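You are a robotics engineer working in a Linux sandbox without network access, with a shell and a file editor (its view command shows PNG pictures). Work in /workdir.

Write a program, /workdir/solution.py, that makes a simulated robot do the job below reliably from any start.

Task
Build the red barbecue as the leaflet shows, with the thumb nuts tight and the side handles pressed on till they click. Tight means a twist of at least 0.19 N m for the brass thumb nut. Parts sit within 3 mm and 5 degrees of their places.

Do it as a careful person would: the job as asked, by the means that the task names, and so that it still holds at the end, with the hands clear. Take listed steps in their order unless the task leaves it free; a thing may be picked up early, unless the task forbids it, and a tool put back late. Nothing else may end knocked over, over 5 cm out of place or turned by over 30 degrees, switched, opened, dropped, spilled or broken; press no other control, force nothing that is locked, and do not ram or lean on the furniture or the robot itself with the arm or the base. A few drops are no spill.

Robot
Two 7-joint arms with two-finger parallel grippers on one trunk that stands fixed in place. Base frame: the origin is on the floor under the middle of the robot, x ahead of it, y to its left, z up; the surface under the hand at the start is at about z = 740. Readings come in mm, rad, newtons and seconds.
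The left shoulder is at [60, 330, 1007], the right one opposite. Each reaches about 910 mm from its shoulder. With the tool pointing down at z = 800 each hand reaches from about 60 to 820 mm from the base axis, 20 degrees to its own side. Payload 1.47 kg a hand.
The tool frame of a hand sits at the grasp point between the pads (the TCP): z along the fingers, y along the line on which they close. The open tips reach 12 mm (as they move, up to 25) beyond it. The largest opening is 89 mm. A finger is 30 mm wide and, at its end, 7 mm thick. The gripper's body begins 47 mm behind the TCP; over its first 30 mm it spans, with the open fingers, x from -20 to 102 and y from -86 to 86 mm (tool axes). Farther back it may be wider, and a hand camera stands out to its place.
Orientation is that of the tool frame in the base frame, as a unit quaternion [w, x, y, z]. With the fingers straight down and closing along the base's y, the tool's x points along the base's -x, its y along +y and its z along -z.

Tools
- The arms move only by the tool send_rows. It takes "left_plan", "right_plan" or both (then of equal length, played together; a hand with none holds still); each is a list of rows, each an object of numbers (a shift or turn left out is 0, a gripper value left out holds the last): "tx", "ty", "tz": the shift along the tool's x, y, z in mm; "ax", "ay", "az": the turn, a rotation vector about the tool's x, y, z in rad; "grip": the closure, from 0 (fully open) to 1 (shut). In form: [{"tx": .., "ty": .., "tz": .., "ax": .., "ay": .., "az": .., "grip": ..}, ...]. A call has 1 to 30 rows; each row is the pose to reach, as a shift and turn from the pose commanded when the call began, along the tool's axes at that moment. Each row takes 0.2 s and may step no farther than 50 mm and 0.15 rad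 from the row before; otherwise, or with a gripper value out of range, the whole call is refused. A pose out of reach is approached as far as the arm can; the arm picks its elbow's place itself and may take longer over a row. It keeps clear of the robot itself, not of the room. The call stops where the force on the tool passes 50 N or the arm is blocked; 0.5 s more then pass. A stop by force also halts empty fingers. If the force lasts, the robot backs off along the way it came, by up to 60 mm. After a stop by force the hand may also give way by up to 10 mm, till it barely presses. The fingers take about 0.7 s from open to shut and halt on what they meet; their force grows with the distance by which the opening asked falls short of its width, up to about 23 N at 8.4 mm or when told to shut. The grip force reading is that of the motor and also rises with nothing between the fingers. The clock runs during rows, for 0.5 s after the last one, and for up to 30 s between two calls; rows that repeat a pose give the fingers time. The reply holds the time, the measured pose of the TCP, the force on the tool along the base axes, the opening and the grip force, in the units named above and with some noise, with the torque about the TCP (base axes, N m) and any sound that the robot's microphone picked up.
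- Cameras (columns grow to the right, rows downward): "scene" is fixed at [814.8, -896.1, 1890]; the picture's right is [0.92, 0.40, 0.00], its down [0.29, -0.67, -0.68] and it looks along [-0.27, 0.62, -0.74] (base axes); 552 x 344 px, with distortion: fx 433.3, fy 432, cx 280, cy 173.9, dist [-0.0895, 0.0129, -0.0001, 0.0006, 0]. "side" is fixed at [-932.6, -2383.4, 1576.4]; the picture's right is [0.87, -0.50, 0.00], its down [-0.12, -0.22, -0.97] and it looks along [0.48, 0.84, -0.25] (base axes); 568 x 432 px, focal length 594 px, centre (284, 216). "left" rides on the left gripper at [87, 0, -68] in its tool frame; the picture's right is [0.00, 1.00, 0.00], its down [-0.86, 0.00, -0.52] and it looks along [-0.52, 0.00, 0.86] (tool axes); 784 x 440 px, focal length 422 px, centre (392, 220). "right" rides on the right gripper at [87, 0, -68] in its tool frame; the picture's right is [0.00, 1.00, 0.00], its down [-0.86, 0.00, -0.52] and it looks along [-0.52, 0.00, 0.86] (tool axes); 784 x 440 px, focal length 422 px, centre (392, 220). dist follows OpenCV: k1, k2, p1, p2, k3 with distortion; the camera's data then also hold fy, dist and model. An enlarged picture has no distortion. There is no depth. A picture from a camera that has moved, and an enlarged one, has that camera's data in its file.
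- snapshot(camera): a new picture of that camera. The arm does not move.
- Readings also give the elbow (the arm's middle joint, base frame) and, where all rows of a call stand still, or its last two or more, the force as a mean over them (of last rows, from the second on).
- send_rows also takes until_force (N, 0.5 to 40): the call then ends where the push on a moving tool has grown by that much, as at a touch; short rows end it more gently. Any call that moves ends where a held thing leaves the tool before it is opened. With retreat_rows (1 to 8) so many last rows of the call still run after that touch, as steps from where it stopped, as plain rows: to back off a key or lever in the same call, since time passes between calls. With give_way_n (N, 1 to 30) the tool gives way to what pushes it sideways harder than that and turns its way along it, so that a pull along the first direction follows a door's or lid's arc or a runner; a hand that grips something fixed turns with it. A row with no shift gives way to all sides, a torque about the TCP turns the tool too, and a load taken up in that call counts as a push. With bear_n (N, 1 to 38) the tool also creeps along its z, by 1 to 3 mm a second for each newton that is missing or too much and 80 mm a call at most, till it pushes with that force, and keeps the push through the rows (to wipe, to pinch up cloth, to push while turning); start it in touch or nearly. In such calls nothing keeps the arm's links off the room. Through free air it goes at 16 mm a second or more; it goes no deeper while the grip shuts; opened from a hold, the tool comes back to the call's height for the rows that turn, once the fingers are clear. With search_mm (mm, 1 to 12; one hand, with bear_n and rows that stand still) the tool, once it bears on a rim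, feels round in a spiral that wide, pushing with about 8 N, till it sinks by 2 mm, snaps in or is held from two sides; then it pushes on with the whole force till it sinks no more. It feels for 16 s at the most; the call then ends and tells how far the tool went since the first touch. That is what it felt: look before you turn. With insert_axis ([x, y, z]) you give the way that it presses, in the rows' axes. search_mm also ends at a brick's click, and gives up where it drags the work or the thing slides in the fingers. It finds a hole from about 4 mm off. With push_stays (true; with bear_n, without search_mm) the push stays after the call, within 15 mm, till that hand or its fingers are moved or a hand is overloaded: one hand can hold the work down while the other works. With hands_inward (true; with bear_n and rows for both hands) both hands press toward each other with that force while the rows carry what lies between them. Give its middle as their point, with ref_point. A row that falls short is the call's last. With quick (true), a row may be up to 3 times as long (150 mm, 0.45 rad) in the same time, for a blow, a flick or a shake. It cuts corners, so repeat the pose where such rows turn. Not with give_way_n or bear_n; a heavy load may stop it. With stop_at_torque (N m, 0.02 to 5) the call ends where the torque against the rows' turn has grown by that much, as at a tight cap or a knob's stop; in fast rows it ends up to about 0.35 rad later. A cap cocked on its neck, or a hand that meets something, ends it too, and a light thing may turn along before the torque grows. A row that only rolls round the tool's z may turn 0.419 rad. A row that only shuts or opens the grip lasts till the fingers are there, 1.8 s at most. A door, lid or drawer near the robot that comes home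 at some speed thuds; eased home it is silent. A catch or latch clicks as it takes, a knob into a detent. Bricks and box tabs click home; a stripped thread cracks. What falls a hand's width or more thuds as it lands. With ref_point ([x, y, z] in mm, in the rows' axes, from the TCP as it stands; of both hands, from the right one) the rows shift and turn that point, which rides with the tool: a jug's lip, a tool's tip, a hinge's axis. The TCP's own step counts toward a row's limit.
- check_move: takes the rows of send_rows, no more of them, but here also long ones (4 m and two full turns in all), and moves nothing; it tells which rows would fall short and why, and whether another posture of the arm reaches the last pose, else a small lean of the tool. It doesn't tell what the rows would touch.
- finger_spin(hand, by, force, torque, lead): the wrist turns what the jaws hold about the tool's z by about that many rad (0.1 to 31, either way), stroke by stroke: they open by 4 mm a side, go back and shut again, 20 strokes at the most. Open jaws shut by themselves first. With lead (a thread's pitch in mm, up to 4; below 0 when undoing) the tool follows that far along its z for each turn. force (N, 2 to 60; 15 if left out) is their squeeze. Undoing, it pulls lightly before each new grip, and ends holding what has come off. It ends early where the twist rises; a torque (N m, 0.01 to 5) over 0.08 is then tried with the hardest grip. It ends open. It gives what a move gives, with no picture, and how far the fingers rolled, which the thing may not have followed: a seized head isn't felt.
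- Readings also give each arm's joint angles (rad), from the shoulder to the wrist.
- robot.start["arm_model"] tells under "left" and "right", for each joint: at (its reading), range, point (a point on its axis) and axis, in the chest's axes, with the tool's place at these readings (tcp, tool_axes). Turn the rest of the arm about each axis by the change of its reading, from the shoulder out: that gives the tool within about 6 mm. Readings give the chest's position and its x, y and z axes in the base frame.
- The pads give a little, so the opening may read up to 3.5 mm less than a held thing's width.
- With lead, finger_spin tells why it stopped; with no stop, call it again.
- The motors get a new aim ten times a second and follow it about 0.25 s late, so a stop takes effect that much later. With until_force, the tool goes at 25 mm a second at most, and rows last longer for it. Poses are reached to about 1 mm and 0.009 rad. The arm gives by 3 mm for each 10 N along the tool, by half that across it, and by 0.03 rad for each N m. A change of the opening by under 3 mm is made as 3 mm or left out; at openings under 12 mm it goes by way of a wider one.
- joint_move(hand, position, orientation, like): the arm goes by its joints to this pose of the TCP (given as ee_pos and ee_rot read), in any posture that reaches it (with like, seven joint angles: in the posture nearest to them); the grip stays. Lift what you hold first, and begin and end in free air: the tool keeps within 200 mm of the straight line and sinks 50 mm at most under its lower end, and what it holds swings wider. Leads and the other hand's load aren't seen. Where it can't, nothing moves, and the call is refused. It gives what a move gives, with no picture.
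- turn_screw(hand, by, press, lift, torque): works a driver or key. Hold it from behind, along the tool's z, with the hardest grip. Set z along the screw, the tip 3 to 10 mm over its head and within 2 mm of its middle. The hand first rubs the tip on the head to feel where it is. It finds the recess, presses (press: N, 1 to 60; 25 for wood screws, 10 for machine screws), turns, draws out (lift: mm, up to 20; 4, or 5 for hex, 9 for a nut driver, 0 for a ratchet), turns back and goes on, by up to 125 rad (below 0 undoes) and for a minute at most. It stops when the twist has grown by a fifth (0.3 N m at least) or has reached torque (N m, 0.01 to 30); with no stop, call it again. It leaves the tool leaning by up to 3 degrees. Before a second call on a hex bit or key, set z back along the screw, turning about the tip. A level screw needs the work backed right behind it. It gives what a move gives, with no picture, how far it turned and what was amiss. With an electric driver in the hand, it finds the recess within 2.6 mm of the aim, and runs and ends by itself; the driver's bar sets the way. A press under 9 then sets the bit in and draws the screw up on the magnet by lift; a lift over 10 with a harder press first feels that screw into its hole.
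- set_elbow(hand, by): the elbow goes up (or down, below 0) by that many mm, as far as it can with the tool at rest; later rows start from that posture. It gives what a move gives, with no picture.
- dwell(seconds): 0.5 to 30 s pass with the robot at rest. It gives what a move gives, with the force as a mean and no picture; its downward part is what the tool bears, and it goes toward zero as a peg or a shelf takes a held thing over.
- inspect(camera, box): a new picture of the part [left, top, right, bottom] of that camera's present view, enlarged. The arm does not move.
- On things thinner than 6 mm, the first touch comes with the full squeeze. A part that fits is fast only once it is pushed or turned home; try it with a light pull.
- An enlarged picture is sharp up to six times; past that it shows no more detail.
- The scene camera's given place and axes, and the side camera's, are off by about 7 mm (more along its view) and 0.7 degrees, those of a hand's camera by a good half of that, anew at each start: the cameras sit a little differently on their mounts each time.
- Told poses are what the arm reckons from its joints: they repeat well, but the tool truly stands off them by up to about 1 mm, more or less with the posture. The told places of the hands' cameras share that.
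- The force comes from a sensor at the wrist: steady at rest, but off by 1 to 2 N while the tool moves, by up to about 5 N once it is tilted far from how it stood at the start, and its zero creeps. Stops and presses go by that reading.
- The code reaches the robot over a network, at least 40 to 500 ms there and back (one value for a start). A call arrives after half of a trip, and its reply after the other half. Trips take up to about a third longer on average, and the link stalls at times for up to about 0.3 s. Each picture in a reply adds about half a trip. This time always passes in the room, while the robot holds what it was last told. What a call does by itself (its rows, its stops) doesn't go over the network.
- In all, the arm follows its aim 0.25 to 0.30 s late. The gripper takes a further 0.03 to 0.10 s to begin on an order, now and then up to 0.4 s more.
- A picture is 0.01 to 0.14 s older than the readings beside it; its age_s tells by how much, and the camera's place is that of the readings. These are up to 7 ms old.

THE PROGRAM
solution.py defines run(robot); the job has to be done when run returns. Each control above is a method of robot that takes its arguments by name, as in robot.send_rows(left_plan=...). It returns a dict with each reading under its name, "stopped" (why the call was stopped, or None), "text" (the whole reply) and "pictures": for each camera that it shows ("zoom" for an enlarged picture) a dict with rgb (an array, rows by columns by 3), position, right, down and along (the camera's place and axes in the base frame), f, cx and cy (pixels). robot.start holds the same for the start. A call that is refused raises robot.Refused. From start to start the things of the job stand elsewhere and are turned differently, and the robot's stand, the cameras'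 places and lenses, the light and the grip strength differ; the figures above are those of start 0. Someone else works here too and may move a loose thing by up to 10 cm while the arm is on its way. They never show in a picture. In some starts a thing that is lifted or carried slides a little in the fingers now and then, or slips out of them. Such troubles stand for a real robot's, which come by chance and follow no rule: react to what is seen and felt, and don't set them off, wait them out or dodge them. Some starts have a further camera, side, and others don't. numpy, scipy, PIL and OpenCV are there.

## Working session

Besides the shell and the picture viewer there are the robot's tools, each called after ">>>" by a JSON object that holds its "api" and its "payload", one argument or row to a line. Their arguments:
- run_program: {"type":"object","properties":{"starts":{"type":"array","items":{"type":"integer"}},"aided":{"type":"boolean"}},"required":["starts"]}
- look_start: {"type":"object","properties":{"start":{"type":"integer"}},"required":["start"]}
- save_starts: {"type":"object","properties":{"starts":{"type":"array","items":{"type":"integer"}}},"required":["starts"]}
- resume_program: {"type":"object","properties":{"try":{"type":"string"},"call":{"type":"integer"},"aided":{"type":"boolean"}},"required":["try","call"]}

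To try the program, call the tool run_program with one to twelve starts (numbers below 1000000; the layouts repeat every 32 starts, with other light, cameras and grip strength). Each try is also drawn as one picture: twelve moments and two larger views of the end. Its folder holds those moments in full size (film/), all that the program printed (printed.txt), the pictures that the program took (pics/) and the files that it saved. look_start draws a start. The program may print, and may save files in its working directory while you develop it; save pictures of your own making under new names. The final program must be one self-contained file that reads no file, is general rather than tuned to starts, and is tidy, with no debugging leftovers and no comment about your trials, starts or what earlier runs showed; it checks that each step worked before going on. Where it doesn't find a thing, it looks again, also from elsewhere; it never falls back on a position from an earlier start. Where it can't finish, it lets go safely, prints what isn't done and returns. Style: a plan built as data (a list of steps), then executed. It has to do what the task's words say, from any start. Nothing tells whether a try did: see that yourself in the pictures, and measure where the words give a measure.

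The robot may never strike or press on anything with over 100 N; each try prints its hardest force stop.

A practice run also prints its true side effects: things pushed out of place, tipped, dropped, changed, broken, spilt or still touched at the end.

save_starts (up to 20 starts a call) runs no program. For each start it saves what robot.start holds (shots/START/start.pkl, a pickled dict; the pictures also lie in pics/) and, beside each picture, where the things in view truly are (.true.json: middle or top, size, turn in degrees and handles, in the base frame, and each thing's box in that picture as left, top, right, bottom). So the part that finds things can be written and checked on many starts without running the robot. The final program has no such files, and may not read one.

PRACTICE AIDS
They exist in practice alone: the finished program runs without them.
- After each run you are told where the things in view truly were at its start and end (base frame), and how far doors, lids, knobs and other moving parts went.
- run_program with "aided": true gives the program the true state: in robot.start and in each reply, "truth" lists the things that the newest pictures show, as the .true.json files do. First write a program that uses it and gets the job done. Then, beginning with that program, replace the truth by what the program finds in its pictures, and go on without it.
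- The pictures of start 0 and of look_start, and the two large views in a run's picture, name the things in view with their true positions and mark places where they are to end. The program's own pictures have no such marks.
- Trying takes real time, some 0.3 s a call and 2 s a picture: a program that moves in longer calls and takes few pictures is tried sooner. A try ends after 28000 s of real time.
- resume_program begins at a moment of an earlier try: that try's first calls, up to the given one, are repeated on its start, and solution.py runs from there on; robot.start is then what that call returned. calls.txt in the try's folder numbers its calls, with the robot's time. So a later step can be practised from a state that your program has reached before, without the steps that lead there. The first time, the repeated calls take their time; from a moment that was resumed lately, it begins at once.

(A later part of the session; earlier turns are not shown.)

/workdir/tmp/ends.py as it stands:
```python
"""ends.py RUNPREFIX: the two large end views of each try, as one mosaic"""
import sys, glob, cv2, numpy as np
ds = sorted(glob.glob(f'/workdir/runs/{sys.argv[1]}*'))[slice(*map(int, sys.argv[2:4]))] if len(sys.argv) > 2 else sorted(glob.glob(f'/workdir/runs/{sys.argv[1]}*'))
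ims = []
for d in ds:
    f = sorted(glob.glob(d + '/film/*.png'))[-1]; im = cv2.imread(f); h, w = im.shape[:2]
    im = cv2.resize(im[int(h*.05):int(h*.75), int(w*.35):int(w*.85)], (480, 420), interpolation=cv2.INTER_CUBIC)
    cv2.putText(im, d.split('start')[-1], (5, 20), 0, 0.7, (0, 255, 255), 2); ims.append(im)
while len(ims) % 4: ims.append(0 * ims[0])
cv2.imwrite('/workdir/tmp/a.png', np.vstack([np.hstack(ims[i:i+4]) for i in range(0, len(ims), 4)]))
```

>>> {"api": "run_program", "payload": {
  "starts": [308,309,310,311,312,313,314,315,316,317]
}}

```text
start 308: the program ran to its end; ended at 2160 s after 895 calls; force stops 0; side effects: none; picture: runs/046_start308/film.png
truly, at the start (base frame, mm): red firebox middle [504.0, 215.0, 796.0], turned -90.0 degrees; short burner tube middle [340.0, -66.0, 749.0], turned -91.0 degrees; short heat tent middle [508.0, -213.0, 750.0], turned -3.0 degrees; narrow iron grate middle [417.0, 544.0, 746.0], turned -92.0 degrees; short burner tube middle [336.0, -124.0, 749.0], turned -84.0 degrees; short heat tent middle [608.0, -245.0, 750.0], turned 0.0 degrees; narrow iron grate middle [422.0, 692.0, 746.0], turned -84.0 degrees; short burner tube middle [340.0, -186.0, 749.0], turned -89.0 degrees; short heat tent middle [782.0, -222.0, 750.0], turned 106.0 degrees; narrow iron grate middle [769.0, 608.0, 746.0], turned -49.0 degrees; flame channel middle [255.0, 402.0, 747.0], turned -11.0 degrees; rack post middle [426.0, -244.0, 806.0], turned -89.0 degrees; flame channel middle [323.0, 201.0, 747.0], turned 107.0 degrees; rack post middle [427.0, -294.0, 806.0], turned -89.0 degrees; warming rack middle [257.0, 169.0, 748.0], turned -90.0 degrees; grease cup middle [734.0, -77.0, 761.0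], turned -12.0 degrees
truly, at the end (base frame, mm): red firebox middle [504.0, 215.0, 796.0], turned -90.0 degrees; short burner tube middle [514.0, 342.0, 804.0], turned -90.0 degrees; short heat tent middle [518.0, 342.0, 830.0], turned 90.0 degrees; narrow iron grate middle [519.0, 106.0, 851.0], turned -90.0 degrees; short burner tube middle [516.0, 106.0, 804.0], turned -90.0 degrees; short heat tent middle [520.0, 224.0, 830.0], turned -90.0 degrees; narrow iron grate middle [519.0, 342.0, 851.0], turned 90.0 degrees; short burner tube middle [514.0, 224.0, 804.0], turned -90.0 degrees; short heat tent middle [519.0, 106.0, 830.0], turned 90.0 degrees; narrow iron grate middle [520.0, 224.0, 851.0], turned -90.0 degrees; flame channel middle [531.0, 284.0, 805.0], turned -90.0 degrees; rack post middle [631.0, 416.0, 876.0], turned -37.0 degrees; flame channel middle [531.0, 165.0, 805.0], turned 90.0 degrees; rack post middle [631.0, 32.0, 876.0], turned -30.0 degrees; warming rack middle [631.0, 224.0, 931.0], turned -90.0 degrees; grease cup middle [418.0, 13.0, 807.0], turned 63.0 degrees
Trying again, because the thumb nut isn't where it should be.
Trying again, because the left arm was stopped on its way: stopped in row 5 (left hand): the held thing left the tool; the commanded pose is now the measured one.
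Trying again, because the left arm was stopped on its way: stopped (left hand): the held thing left the tool; the commanded pose is now the measured one.
Trying again, because the left arm was stopped on its way: stopped in row 5 (left hand): the held thing left the tool; the commanded pose is now the measured one.
The barbecue is built.

start 309: the program ran to its end; ended at 2272 s after 948 calls; force stops 0; side effects: none; picture: runs/046_start309/film.png
truly, at the start (base frame, mm): red firebox middle [604.0, 65.0, 796.0], turned -90.0 degrees; short burner tube middle [428.0, -206.0, 749.0], turned -84.0 degrees; short heat tent middle [625.0, -387.0, 750.0], turned 0.0 degrees; narrow iron grate middle [446.0, 414.0, 746.0], turned -83.0 degrees; short burner tube middle [458.0, -272.0, 749.0], turned -93.0 degrees; short heat tent middle [735.0, -375.0, 750.0], turned 2.0 degrees; narrow iron grate middle [451.0, 569.0, 746.0], turned -90.0 degrees; short burner tube middle [429.0, -331.0, 749.0], turned -89.0 degrees; short heat tent middle [917.0, -259.0, 750.0], turned -138.0 degrees; narrow iron grate middle [713.0, 448.0, 746.0], turned 7.0 degrees; flame channel middle [390.0, 275.0, 747.0], turned -91.0 degrees; rack post middle [532.0, -404.0, 806.0], turned -92.0 degrees; flame channel middle [402.0, 34.0, 747.0], turned -76.0 degrees; rack post middle [531.0, -454.0, 806.0], turned -92.0 degrees; warming rack middle [333.0, 107.0, 748.0], turned -90.0 degrees; grease cup middle [736.0, -204.0, 761.0], turned -109.0 degrees
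truly, at the end (base frame, mm): red firebox middle [604.0, 65.0, 796.0], turned -90.0 degrees; short burner tube middle [616.0, 191.0, 804.0], turned -90.0 degrees; short heat tent middle [620.0, 74.0, 830.0], turned 90.0 degrees; narrow iron grate middle [619.0, -45.0, 851.0], turned -90.0 degrees; short burner tube middle [616.0, -44.0, 804.0], turned -90.0 degrees; short heat tent middle [620.0, 192.0, 830.0], turned 90.0 degrees; narrow iron grate middle [619.0, 74.0, 851.0], turned -90.0 degrees; short burner tube middle [616.0, 74.0, 804.0], turned -90.0 degrees; short heat tent middle [619.0, -44.0, 830.0], turned -90.0 degrees; narrow iron grate middle [619.0, 192.0, 851.0], turned -90.0 degrees; flame channel middle [632.0, 132.0, 805.0], turned 90.0 degrees; rack post middle [731.0, 266.0, 876.0], turned -30.0 degrees; flame channel middle [632.0, 14.0, 805.0], turned -90.0 degrees; rack post middle [731.0, -118.0, 876.0], turned 142.0 degrees; warming rack middle [731.0, 74.0, 931.0], turned 90.0 degrees; grease cup middle [517.0, -138.0, 807.0], turned 10.0 degrees
Trying again, because the fingers didn't close on the burner.
Trying again, because the heat tent doesn't come up.
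Trying again, because the right arm was stopped on its way: stopped in row 5 (right hand): the held thing left the tool; the commanded pose is now the measured one.
Trying again, because the rack post doesn't go into its seat.
The barbecue is built.

start 310: the program ran to its end; ended at 2468 s after 930 calls; force stops 0; side effects: none; picture: runs/046_start310/film.png
truly, at the start (base frame, mm): red firebox middle [574.0, 10.0, 796.0], turned -95.0 degrees; short burner tube middle [420.0, -264.0, 749.0], turned -92.0 degrees; short heat tent middle [581.0, -385.0, 750.0], turned 5.0 degrees; narrow iron grate middle [436.0, 354.0, 746.0], turned -92.0 degrees; short burner tube middle [403.0, -324.0, 749.0], turned -95.0 degrees; short heat tent middle [684.0, -411.0, 750.0], turned -3.0 degrees; narrow iron grate middle [437.0, 527.0, 746.0], turned -86.0 degrees; short burner tube middle [420.0, -384.0, 749.0], turned -90.0 degrees; short heat tent middle [817.0, -445.0, 750.0], turned -147.0 degrees; narrow iron grate middle [658.0, 411.0, 746.0], turned -10.0 degrees; flame channel middle [317.0, 262.0, 747.0], turned -7.0 degrees; rack post middle [490.0, -464.0, 806.0], turned -95.0 degrees; flame channel middle [301.0, -218.0, 747.0], turned 8.0 degrees; rack post middle [486.0, -513.0, 806.0], turned -95.0 degrees; warming rack middle [349.0, 20.0, 748.0], turned -95.0 degrees; grease cup middle [837.0, -214.0, 761.0], turned 119.0 degrees
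truly, at the end (base frame, mm): red firebox middle [575.0, 10.0, 796.0], turned -95.0 degrees; short burner tube middle [597.0, 136.0, 804.0], turned -95.0 degrees; short heat tent middle [601.0, 135.0, 830.0], turned 85.0 degrees; narrow iron grate middle [581.0, -100.0, 851.0], turned -95.0 degrees; short burner tube middle [585.0, 18.0, 804.0], turned -95.0 degrees; short heat tent middle [590.0, 18.0, 830.0], turned -95.0 degrees; narrow iron grate middle [600.0, 135.0, 851.0], turned -95.0 degrees; short burner tube middle [577.0, -100.0, 804.0], turned -95.0 degrees; short heat tent middle [580.0, -100.0, 830.0], turned -95.0 degrees; narrow iron grate middle [591.0, 17.0, 851.0], turned -95.0 degrees; flame channel middle [607.0, 75.0, 805.0], turned -95.0 degrees; rack post middle [718.0, 200.0, 876.0], turned 101.0 degrees; flame channel middle [598.0, -42.0, 805.0], turned 85.0 degrees; rack post middle [685.0, -183.0, 876.0], turned -49.0 degrees; warming rack middle [702.0, 8.0, 932.0], turned -95.0 degrees; grease cup middle [471.0, -184.0, 807.0], turned 175.0 degrees
Trying again, because the fingers met something on their way round the burner.
Trying again, because the heat tent isn't in the fingers any more.
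Trying again, because no hand can take a heat tent to its place.
Trying again, because no hand can take a heat tent to its place.
Trying again, because the right arm was stopped on its way: stopped in row 4 (right hand): the held thing left the tool; the commanded pose is now the measured one.
Trying again, because the left arm was stopped on its way: stopped in row 5 (left hand): the held thing left the tool; the commanded pose is now the measured one.
Trying again, because the left arm was stopped on its way: stopped in row 4 (left hand): the held thing left the tool; the commanded pose is now the measured one.
The barbecue is built.

start 311: the program ran to its end; ended at 2003 s after 757 calls; force stops 0; side effects: none; picture: runs/046_start311/film.png
truly, at the start (base frame, mm): red firebox middle [539.0, 43.0, 796.0], turned -89.0 degrees; short burner tube middle [316.0, -248.0, 749.0], turned -85.0 degrees; short heat tent middle [526.0, -394.0, 750.0], turned 7.0 degrees; narrow iron grate middle [349.0, 377.0, 746.0], turned -83.0 degrees; short burner tube middle [358.0, -320.0, 749.0], turned -82.0 degrees; short heat tent middle [634.0, -385.0, 750.0], turned -2.0 degrees; narrow iron grate middle [324.0, 531.0, 746.0], turned 94.0 degrees; short burner tube middle [337.0, -386.0, 749.0], turned -86.0 degrees; short heat tent middle [807.0, -459.0, 750.0], turned 40.0 degrees; narrow iron grate middle [627.0, 434.0, 746.0], turned -1.0 degrees; flame channel middle [352.0, 39.0, 747.0], turned -102.0 degrees; rack post middle [439.0, -457.0, 806.0], turned -90.0 degrees; flame channel middle [257.0, -195.0, 747.0], turned -2.0 degrees; rack post middle [439.0, -507.0, 806.0], turned -90.0 degrees; warming rack middle [246.0, 44.0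, 748.0], turned -92.0 degrees; grease cup middle [767.0, -298.0, 761.0], turned -12.0 degrees
truly, at the end (base frame, mm): red firebox middle [539.0, 43.0, 796.0], turned -89.0 degrees; short burner tube middle [546.0, 171.0, 804.0], turned -89.0 degrees; short heat tent middle [554.0, 52.0, 830.0], turned 91.0 degrees; narrow iron grate middle [550.0, 170.0, 851.0], turned -89.0 degrees; short burner tube middle [553.0, -66.0, 804.0], turned -89.0 degrees; short heat tent middle [551.0, 170.0, 830.0], turned 91.0 degrees; narrow iron grate middle [553.0, 52.0, 851.0], turned 91.0 degrees; short burner tube middle [549.0, 52.0, 804.0], turned -89.0 degrees; short heat tent middle [556.0, -66.0, 830.0], turned 91.0 degrees; narrow iron grate middle [555.0, -66.0, 851.0], turned -89.0 degrees; flame channel middle [567.0, -7.0, 805.0], turned -89.0 degrees; rack post middle [661.0, 247.0, 876.0], turned 105.0 degrees; flame channel middle [565.0, 111.0, 805.0], turned -89.0 degrees; rack post middle [670.0, -137.0, 876.0], turned -43.0 degrees; warming rack middle [665.0, 55.0, 931.0], turned 91.0 degrees; grease cup middle [457.0, -161.0, 807.0], turned -162.0 degrees
Trying again, because the fingers met something on their way round the grate.
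The barbecue is built.

start 312: the program ran to its end; ended at 2847 s after 1328 calls; force stops 0; side effects: none; picture: runs/046_start312/film.png
truly, at the start (base frame, mm): red firebox middle [524.0, 29.0, 796.0], turned -87.0 degrees; short burner tube middle [386.0, -264.0, 749.0], turned 93.0 degrees; short heat tent middle [540.0, -371.0, 750.0], turned 0.0 degrees; narrow iron grate middle [355.0, 362.0, 746.0], turned -95.0 degrees; short burner tube middle [303.0, -320.0, 749.0], turned -94.0 degrees; short heat tent middle [622.0, -420.0, 750.0], turned -2.0 degrees; narrow iron grate middle [350.0, 513.0, 746.0], turned -86.0 degrees; short burner tube middle [411.0, -560.0, 749.0], turned 89.0 degrees; short heat tent middle [783.0, -318.0, 750.0], turned 94.0 degrees; narrow iron grate middle [578.0, 459.0, 746.0], turned -7.0 degrees; flame channel middle [259.0, 261.0, 747.0], turned 2.0 degrees; rack post middle [442.0, -445.0, 806.0], turned -100.0 degrees; flame channel middle [276.0, -211.0, 747.0], turned -1.0 degrees; rack post middle [434.0, -494.0, 806.0], turned -100.0 degrees; warming rack middle [316.0, 24.0, 748.0], turned -89.0 degrees; grease cup middle [735.0, -228.0, 761.0], turned -93.0 degrees
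truly, at the end (base frame, mm): red firebox middle [524.0, 29.0, 796.0], turned -87.0 degrees; short burner tube middle [528.0, 156.0, 804.0], turned -87.0 degrees; short heat tent middle [532.0, 157.0, 830.0], turned -86.0 degrees; narrow iron grate middle [546.0, -79.0, 851.0], turned -87.0 degrees; short burner tube middle [534.0, 38.0, 804.0], turned -87.0 degrees; short heat tent middle [539.0, 39.0, 830.0], turned 93.0 degrees; narrow iron grate middle [531.0, 157.0, 851.0], turned -87.0 degrees; short burner tube middle [541.0, -79.0, 804.0], turned -87.0 degrees; short heat tent middle [546.0, -79.0, 830.0], turned 93.0 degrees; narrow iron grate middle [539.0, 39.0, 851.0], turned 93.0 degrees; flame channel middle [548.0, 98.0, 805.0], turned 93.0 degrees; rack post middle [640.0, 237.0, 876.0], turned 33.0 degrees; flame channel middle [553.0, -19.0, 805.0], turned 93.0 degrees; rack post middle [661.0, -147.0, 876.0], turned -87.0 degrees; warming rack middle [650.0, 45.0, 932.0], turned 93.0 degrees; grease cup middle [449.0, -178.0, 807.0], turned 85.0 degrees
Trying again, because the right arm was stopped on its way: stopped (right hand): the held thing left the tool; the commanded pose is now the measured one.
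Trying again, because the thumb nut doesn't come up.
Trying again, because the right arm was stopped on its way: stopped in row 5 (right hand): the held thing left the tool; the commanded pose is now the measured one.
Trying again, because the grate doesn't come up.
Trying again, because the fingers didn't close on the grate.
Trying again, because the warming rack isn't where it should be.
Trying again, because the left arm was stopped on its way: stopped in row 4 (left hand): the held thing left the tool; the commanded pose is now the measured one.
Trying again, because the warming rack doesn't go into its seat.
The barbecue is built.

start 313: the program ran to its end; ended at 2283 s after 869 calls; force stops 0; side effects: none; picture: runs/046_start313/film.png
truly, at the start (base frame, mm): red firebox middle [531.0, 103.0, 796.0], turned -88.0 degrees; short burner tube middle [349.0, -177.0, 749.0], turned -90.0 degrees; short heat tent middle [529.0, -297.0, 750.0], turned 0.0 degrees; narrow iron grate middle [365.0, 447.0, 746.0], turned -89.0 degrees; short burner tube middle [340.0, -226.0, 749.0], turned -90.0 degrees; short heat tent middle [626.0, -312.0, 750.0], turned -178.0 degrees; narrow iron grate middle [361.0, 627.0, 746.0], turned -84.0 degrees; short burner tube middle [310.0, -289.0, 749.0], turned -91.0 degrees; short heat tent middle [785.0, -390.0, 750.0], turned -178.0 degrees; narrow iron grate middle [588.0, 482.0, 746.0], turned -4.0 degrees; flame channel middle [300.0, 358.0, 747.0], turned -6.0 degrees; rack post middle [439.0, -372.0, 806.0], turned -90.0 degrees; flame channel middle [279.0, -127.0, 747.0], turned -8.0 degrees; rack post middle [439.0, -422.0, 806.0], turned -90.0 degrees; warming rack middle [272.0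, 127.0, 748.0], turned -93.0 degrees; grease cup middle [799.0, -191.0, 761.0], turned -38.0 degrees
truly, at the end (base frame, mm): red firebox middle [531.0, 102.0, 796.0], turned -88.0 degrees; short burner tube middle [539.0, 229.0, 804.0], turned -88.0 degrees; short heat tent middle [541.0, 230.0, 830.0], turned 92.0 degrees; narrow iron grate middle [549.0, -7.0, 851.0], turned -88.0 degrees; short burner tube middle [542.0, 111.0, 804.0], turned -88.0 degrees; short heat tent middle [545.0, 112.0, 830.0], turned 92.0 degrees; narrow iron grate middle [545.0, 111.0, 851.0], turned -88.0 degrees; short burner tube middle [545.0, -7.0, 804.0], turned -88.0 degrees; short heat tent middle [550.0, -6.0, 830.0], turned 92.0 degrees; narrow iron grate middle [542.0, 229.0, 851.0], turned 92.0 degrees; flame channel middle [556.0, 171.0, 805.0], turned 92.0 degrees; rack post middle [651.0, 308.0, 876.0], turned -46.0 degrees; flame channel middle [559.0, 53.0, 805.0], turned -88.0 degrees; rack post middle [664.0, -76.0, 876.0], turned -58.0 degrees; warming rack middle [658.0, 115.0, 932.0], turned -88.0 degrees; grease cup middle [451.0, -103.0, 807.0], turned 24.0 degrees
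Trying again, because the right arm was stopped on its way: stopped in row 5 (right hand): the held thing left the tool; the commanded pose is now the measured one.
Trying again, because the right arm was stopped on its way: stopped in row 5 (right hand): the held thing left the tool; the commanded pose is now the measured one.
Trying again, because the heat tent doesn't come up.
Trying again, because the fingers met something on their way round the grate.
Trying again, because the left arm was stopped on its way: stopped (left hand): the held thing left the tool; the commanded pose is now the measured one.
The barbecue is built.

start 314: the program ran to its end; ended at 1853 s after 753 calls; force stops 0; side effects: none; picture: runs/046_start314/film.png
truly, at the start (base frame, mm): red firebox middle [584.0, -11.0, 796.0], turned -91.0 degrees; short burner tube middle [482.0, -323.0, 749.0], turned -94.0 degrees; short heat tent middle [590.0, -475.0, 750.0], turned 6.0 degrees; narrow iron grate middle [390.0, 315.0, 746.0], turned -93.0 degrees; short burner tube middle [432.0, -386.0, 749.0], turned -89.0 degrees; short heat tent middle [678.0, -457.0, 750.0], turned 180.0 degrees; narrow iron grate middle [392.0, 470.0, 746.0], turned -93.0 degrees; short burner tube middle [397.0, -438.0, 749.0], turned -90.0 degrees; short heat tent middle [753.0, -445.0, 750.0], turned 0.0 degrees; narrow iron grate middle [616.0, 393.0, 746.0], turned -3.0 degrees; flame channel middle [372.0, 216.0, 747.0], turned -5.0 degrees; rack post middle [489.0, -507.0, 806.0], turned -90.0 degrees; flame channel middle [307.0, -258.0, 747.0], turned -15.0 degrees; rack post middle [489.0, -557.0, 806.0], turned -90.0 degrees; warming rack middle [338.0, -19.0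, 748.0], turned -76.0 degrees; grease cup middle [907.0, -375.0, 761.0], turned -55.0 degrees
truly, at the end (base frame, mm): red firebox middle [584.0, -12.0, 796.0], turned -91.0 degrees; short burner tube middle [597.0, 115.0, 804.0], turned -91.0 degrees; short heat tent middle [599.0, -3.0, 830.0], turned 89.0 degrees; narrow iron grate middle [597.0, -122.0, 851.0], turned 89.0 degrees; short burner tube middle [594.0, -121.0, 804.0], turned -91.0 degrees; short heat tent middle [598.0, -121.0, 830.0], turned -91.0 degrees; narrow iron grate middle [602.0, 115.0, 851.0], turned -91.0 degrees; short burner tube middle [596.0, -3.0, 804.0], turned -91.0 degrees; short heat tent middle [601.0, 116.0, 830.0], turned 89.0 degrees; narrow iron grate middle [599.0, -4.0, 851.0], turned -91.0 degrees; flame channel middle [613.0, 55.0, 805.0], turned 89.0 degrees; rack post middle [715.0, 187.0, 876.0], turned 102.0 degrees; flame channel middle [611.0, -63.0, 805.0], turned 89.0 degrees; rack post middle [708.0, -197.0, 876.0], turned -75.0 degrees; warming rack middle [711.0, -5.0, 931.0], turned 89.0 degrees; grease cup middle [493.0, -213.0, 807.0], turned 19.0 degrees
Trying again, because the thumb nut doesn't come up.
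The barbecue is built.

start 315: the program ran to its end; ended at 3168 s after 1287 calls; force stops 0; side effects: none; picture: runs/046_start315/film.png
truly, at the start (base frame, mm): red firebox middle [509.0, 18.0, 796.0], turned -87.0 degrees; short burner tube middle [373.0, -256.0, 749.0], turned 89.0 degrees; short heat tent middle [537.0, -421.0, 750.0], turned 2.0 degrees; narrow iron grate middle [341.0, 362.0, 746.0], turned -94.0 degrees; short burner tube middle [348.0, -327.0, 749.0], turned -83.0 degrees; short heat tent middle [615.0, -411.0, 750.0], turned 0.0 degrees; narrow iron grate middle [367.0, 513.0, 746.0], turned -89.0 degrees; short burner tube middle [340.0, -386.0, 749.0], turned -89.0 degrees; short heat tent middle [760.0, -456.0, 750.0], turned -139.0 degrees; narrow iron grate middle [590.0, 412.0, 746.0], turned 2.0 degrees; flame channel middle [281.0, 240.0, 747.0], turned 162.0 degrees; rack post middle [439.0, -464.0, 806.0], turned -94.0 degrees; flame channel middle [321.0, -140.0, 747.0], turned -84.0 degrees; rack post middle [436.0, -514.0, 806.0], turned -94.0 degrees; warming rack middle [262.0, -17.0, 748.0], turned -89.0 degrees; grease cup middle [753.0, -299.0, 761.0], turned -116.0 degrees
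truly, at the end (base frame, mm): red firebox middle [510.0, 18.0, 796.0], turned -87.0 degrees; short burner tube middle [514.0, 146.0, 804.0], turned -87.0 degrees; short heat tent middle [532.0, -90.0, 830.0], turned 93.0 degrees; narrow iron grate middle [531.0, -91.0, 851.0], turned -87.0 degrees; short burner tube middle [521.0, 28.0, 804.0], turned -87.0 degrees; short heat tent middle [518.0, 146.0, 830.0], turned 93.0 degrees; narrow iron grate middle [518.0, 145.0, 851.0], turned -87.0 degrees; short burner tube middle [526.0, -91.0, 804.0], turned -87.0 degrees; short heat tent middle [524.0, 27.0, 830.0], turned -87.0 degrees; narrow iron grate middle [524.0, 27.0, 851.0], turned -86.0 degrees; flame channel middle [533.0, 87.0, 805.0], turned -87.0 degrees; rack post middle [445.0, -142.0, 746.0], turned -29.0 degrees; flame channel middle [540.0, -30.0, 805.0], turned 93.0 degrees; rack post middle [624.0, 226.0, 876.0], turned 138.0 degrees; warming rack middle [262.0, -17.0, 748.0], turned -89.0 degrees; grease cup middle [435.0, -190.0, 807.0], turned -120.0 degrees
Trying again, because the grease cup doesn't come up.
Trying again, because the right arm was stopped on its way: stopped (right hand): the held thing left the tool; the commanded pose is now the measured one.
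Trying again, because no rack post is to be seen.
Stopping, because the left arm was stopped on its way: stopped (left hand): the arm was blocked (forearm on something outside); the commanded pose is now the measured one.
Not done: right rack post, warming rack.

start 316: the program ran to its end; ended at 2178 s after 828 calls; force stops 0; side effects: none; picture: runs/046_start316/film.png
truly, at the start (base frame, mm): red firebox middle [494.0, 161.0, 796.0], turned -92.0 degrees; short burner tube middle [336.0, -120.0, 749.0], turned -84.0 degrees; short heat tent middle [544.0, -250.0, 750.0], turned 1.0 degrees; narrow iron grate middle [344.0, 546.0, 746.0], turned -90.0 degrees; short burner tube middle [348.0, -184.0, 749.0], turned -88.0 degrees; short heat tent middle [625.0, -215.0, 750.0], turned 2.0 degrees; narrow iron grate middle [361.0, 694.0, 746.0], turned 94.0 degrees; short burner tube middle [388.0, -241.0, 749.0], turned -88.0 degrees; short heat tent middle [771.0, -308.0, 750.0], turned 27.0 degrees; narrow iron grate middle [587.0, 572.0, 746.0], turned 3.0 degrees; flame channel middle [251.0, 431.0, 747.0], turned 27.0 degrees; rack post middle [439.0, -307.0, 806.0], turned -90.0 degrees; flame channel middle [266.0, -55.0, 747.0], turned 7.0 degrees; rack post middle [439.0, -357.0, 806.0], turned -90.0 degrees; warming rack middle [263.0, 181.0, 748.0], turned -95.0 degrees; grease cup middle [753.0, -143.0, 761.0], turned -61.0 degrees
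truly, at the end (base frame, mm): red firebox middle [494.0, 161.0, 796.0], turned -92.0 degrees; short burner tube middle [509.0, 288.0, 804.0], turned -92.0 degrees; short heat tent middle [510.0, 170.0, 830.0], turned -92.0 degrees; narrow iron grate middle [506.0, 51.0, 851.0], turned -92.0 degrees; short burner tube middle [506.0, 169.0, 804.0], turned -92.0 degrees; short heat tent middle [514.0, 288.0, 830.0], turned 88.0 degrees; narrow iron grate middle [510.0, 169.0, 851.0], turned 88.0 degrees; short burner tube middle [502.0, 53.0, 804.0], turned -92.0 degrees; short heat tent middle [506.0, 52.0, 830.0], turned 88.0 degrees; narrow iron grate middle [514.0, 288.0, 851.0], turned -92.0 degrees; flame channel middle [520.0, 110.0, 805.0], turned 88.0 degrees; rack post middle [628.0, 357.0, 876.0], turned -32.0 degrees; flame channel middle [524.0, 228.0, 805.0], turned -92.0 degrees; rack post middle [614.0, -26.0, 876.0], turned -46.0 degrees; warming rack middle [621.0, 166.0, 931.0], turned -92.0 degrees; grease cup middle [400.0, -38.0, 807.0], turned 13.0 degrees
Trying again, because the flame channel doesn't go into its seat.
The barbecue is built.

start 317: the program ran to its end; ended at 2340 s after 879 calls; force stops 0; side effects: none; picture: runs/046_start317/film.png
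truly, at the start (base frame, mm): red firebox middle [556.0, 83.0, 796.0], turned -89.0 degrees; short burner tube middle [390.0, -200.0, 749.0], turned -82.0 degrees; short heat tent middle [587.0, -388.0, 750.0], turned 2.0 degrees; narrow iron grate middle [405.0, 402.0, 746.0], turned -93.0 degrees; short burner tube middle [390.0, -276.0, 749.0], turned -90.0 degrees; short heat tent middle [676.0, -326.0, 750.0], turned -2.0 degrees; narrow iron grate middle [391.0, 560.0, 746.0], turned -90.0 degrees; short burner tube middle [378.0, -338.0, 749.0], turned -90.0 degrees; short heat tent middle [751.0, -361.0, 750.0], turned -1.0 degrees; narrow iron grate middle [639.0, 480.0, 746.0], turned -167.0 degrees; flame channel middle [304.0, 307.0, 747.0], turned -6.0 degrees; rack post middle [503.0, -404.0, 806.0], turned -89.0 degrees; flame channel middle [248.0, -178.0, 747.0], turned 94.0 degrees; rack post middle [504.0, -454.0, 806.0], turned -89.0 degrees; warming rack middle [335.0, 75.0, 748.0], turned -87.0 degrees; grease cup middle [926.0, -200.0, 761.0], turned -71.0 degrees
truly, at the end (base frame, mm): red firebox middle [556.0, 83.0, 796.0], turned -89.0 degrees; short burner tube middle [566.0, 210.0, 804.0], turned -89.0 degrees; short heat tent middle [572.0, -26.0, 830.0], turned 90.0 degrees; narrow iron grate middle [571.0, -26.0, 851.0], turned -90.0 degrees; short burner tube middle [568.0, -26.0, 804.0], turned -89.0 degrees; short heat tent middle [570.0, 211.0, 830.0], turned -89.0 degrees; narrow iron grate middle [569.0, 93.0, 851.0], turned -90.0 degrees; short burner tube middle [567.0, 92.0, 804.0], turned -90.0 degrees; short heat tent middle [571.0, 92.0, 830.0], turned 90.0 degrees; narrow iron grate middle [570.0, 210.0, 851.0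], turned 90.0 degrees; flame channel middle [583.0, 151.0, 805.0], turned 91.0 degrees; rack post middle [681.0, 285.0, 876.0], turned -30.0 degrees; flame channel middle [584.0, 33.0, 805.0], turned -90.0 degrees; rack post middle [684.0, -99.0, 876.0], turned 62.0 degrees; warming rack middle [683.0, 93.0, 932.0], turned 91.0 degrees; grease cup middle [470.0, -120.0, 807.0], turned 20.0 degrees
Trying again, because the grate isn't in the fingers any more.
Trying again, because the left arm was stopped on its way: stopped in row 6 (left hand): the held thing left the tool; the commanded pose is now the measured one.
Trying again, because the rack post isn't where it should be.
Trying again, because the left arm was stopped on its way: stopped in row 4 (left hand): the held thing left the tool; the commanded pose is now the measured one.
The barbecue is built.
```

```bash
cd /workdir; python3 tmp/ends.py 046; cp tmp/a.png tmp/ends046.png; cat dev/rebuild.py; tail -60 runs/046_start315/calls.txt | cut -c1-120 | awk '{printf "%s | ", $0} END {print ""}'; ls runs/046_start315 runs/046_start315/pics | tail -30 | tr '\n' ' '
```

```text
"""state of a clean run, rebuilt from its pictures"""
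exec(open('/workdir/dev/offb.py').read())
class Clean:
    def __init__(s, run):
        s.d = glob.glob(f'/workdir/runs/{run}*')[0]
        calls = [int(l.split()[0]) for l in open(s.d + '/calls.txt') if l.split()[-1] in ('snapshot', 'inspect')]
        files = sorted((f for f in glob.glob(s.d + '/pics/*.png') if not os.path.basename(f).startswith('000')), key=lambda f: int(os.path.basename(f).split('_')[0]))
        s.file = dict(zip(calls, files)); s.mounts = {h: np.eye(4) for h in HANDS}; s.stands = dict(s.mounts)
    def view(s, n, hand=None, opening=0):
        f = s.file[n]; p = json.load(open(f[:-3] + 'json')); p['rgb'] = np.ascontiguousarray(cv2.imread(f)[:, :, ::-1])
        hand = hand or f.split('_')[-1][:-4]; v = View(p, hand, s.stands[hand], s.mounts[hand], [])
        v.grippers = [Thing(gripper_model(round(opening), False), s.stands[hand] @ v.told @ inverse(CAMERA_IN_TOOL))]; v.n = n; return v
    def builder(s, x, y, deg):
        st = {}
        for h in HANDS:
            q = Rotation.from_matrix(HOME[h][:3, :3]).as_quat()
            st.update({h + '_ee_pos': HOME[h][:3, 3], h + '_ee_rot': [q[3], *q[:3]], h + '_joint angles': best_posture(h, HOME[h])[0], h + '_gripper_width': 0, h + '_contact_force': [0, 0, 0]})
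        b = Builder(FakeRobot(st)); cache = s.d + '/rebuilt2.pkl'
        b.firebox.pose = flat(x, y, 740, np.radians(deg + 90)) @ flat(15, 8.5)
        b.leaflet = Thing(LEAFLET, b.firebox.pose @ flat(150, 0)); b.table = Thing(TABLE, flat(*b.firebox.pose[:2, 3], TABLE_Z))
        if not os.path.exists(cache):
            views = [s.view(n) for n in itertools.takewhile(lambda n: 'zoom' not in s.file[n], s.file)]
            b.calibrate_cameras(views); b.find_table_and_leaflet(views); b.find_parts(views)
            pickle.dump((b.stands, b.mounts, b.firebox.pose, b.table.pose, b.leaflet.pose, b.board.pose, [(p.kind.name, p.pose) for p in b.parts]), open(cache, 'wb'))
        b.stands, b.mounts, b.firebox.pose, b.table.pose, b.leaflet.pose, board, parts = pickle.load(open(cache, 'rb'))
        b.board = Thing(BOARD, board); b.parts = [Part(KBN[n].model, T, KBN[n], rough=n == NUT.name) for n, T in parts]; s.mounts = b.mounts; s.stands = b.stands
        return b
def do_steps(b, upto):
    for step in PLAN[:upto]:
        p = next(p for p in b.parts if p.kind is step.kind and not p.step); p.pose, p.step, p.fastened, p.rough = b.firebox.pose @ step.seat, step, True, False
def write_ck(b, folder, n):
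    pickle.dump({n: dict(n=n, note='STEP', time=0, aim=None, stands=b.stands, mounts=b.mounts, firebox=b.firebox.pose, table=b.table.pose, leaflet=b.leaflet.pose, board=b.board.pose,
        parts=[(p.kind.name, p.pose, PLAN.index(p.step) if p.step else None) for p in b.parts], fastened=[p.fastened for p in b.parts])}, open(folder + '/ck.pkl', 'wb'))
1175 3028.2 s joint_move | 1176 3028.5 s snapshot | 1177 3032.1 s joint_move | 1178 3032.3 s snapshot | 1179 3035.3 s joint_move | 1180 3035.6 s snapshot | 1181 3040.7 s joint_move | 1182 3040.9 s inspect | 1183 3043.6 s joint_move | 1184 3043.8 s inspect | 1185 3047.1 s joint_move | 1186 3047.4 s inspect | 1187 3054.4 s joint_move | 1188 3054.7 s inspect | 1189 3058.6 s joint_move | 1190 3061.7 s joint_move | 1191 3061.9 s inspect | 1192 3065.4 s joint_move | 1193 3065.7 s inspect | 1194 3081.8 s joint_move | 1195 3082.1 s inspect | 1196 3084.9 s joint_move | 1197 3085.3 s inspect | 1198 3089.6 s joint_move | 1199 3089.8 s inspect | 1200 3096.5 s joint_move | 1201 3096.8 s inspect | 1202 3099.9 s joint_move | 1203 3100.1 s inspect | 1204 3103.4 s joint_move | 1205 3103.6 s inspect | 1206 3109.6 s joint_move | 1207 3109.9 s inspect | 1208 3112.8 s joint_move | 1209 3113.0 s inspect | 1210 3115.7 s joint_move | 1211 3115.9 s inspect | 1212 3122.6 s joint_move | 1213 3122.8 s snapshot | 1214 3127.2 s joint_move | 1215 3127.4 s snapshot | 1216 3130.5 s joint_move | 1217 3130.8 s snapshot | 1218 3133.9 s joint_move | 1219 3134.2 s snapshot | 1220 3137.0 s joint_move | 1221 3137.3 s snapshot | 1222 3139.3 s send_rows | 1223 3144.3 s joint_move | 1224 3145.8 s send_rows | 1225 3146.0 s snapshot | 1226 3149.1 s joint_move | 1227 3149.4 s snapshot | 1228 3153.2 s joint_move | 1229 3155.2 s joint_move | 1230 3157.7 s joint_move | 1231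 3159.2 s send_rows | 1232 3163.0 s joint_move | 1233 3164.7 s joint_move | 1234 3167.6 s joint_move | 
964_left.json 964_left.png 966_left.json 966_left.png 969_left.json 969_left.png 971_right.json 971_right.png 976_right.json 976_right.png 978_right.json 978_right.png 980_left.json 980_left.png 983_right.json 983_right.png 985_left.json 985_left.png 987_left.json 987_left.png 991_right.json 991_right.png 993_zoom.json 993_zoom.png 995_zoom.json 995_zoom.png 997_zoom.json 997_zoom.png 999_zoom.json 999_zoom.png 
```

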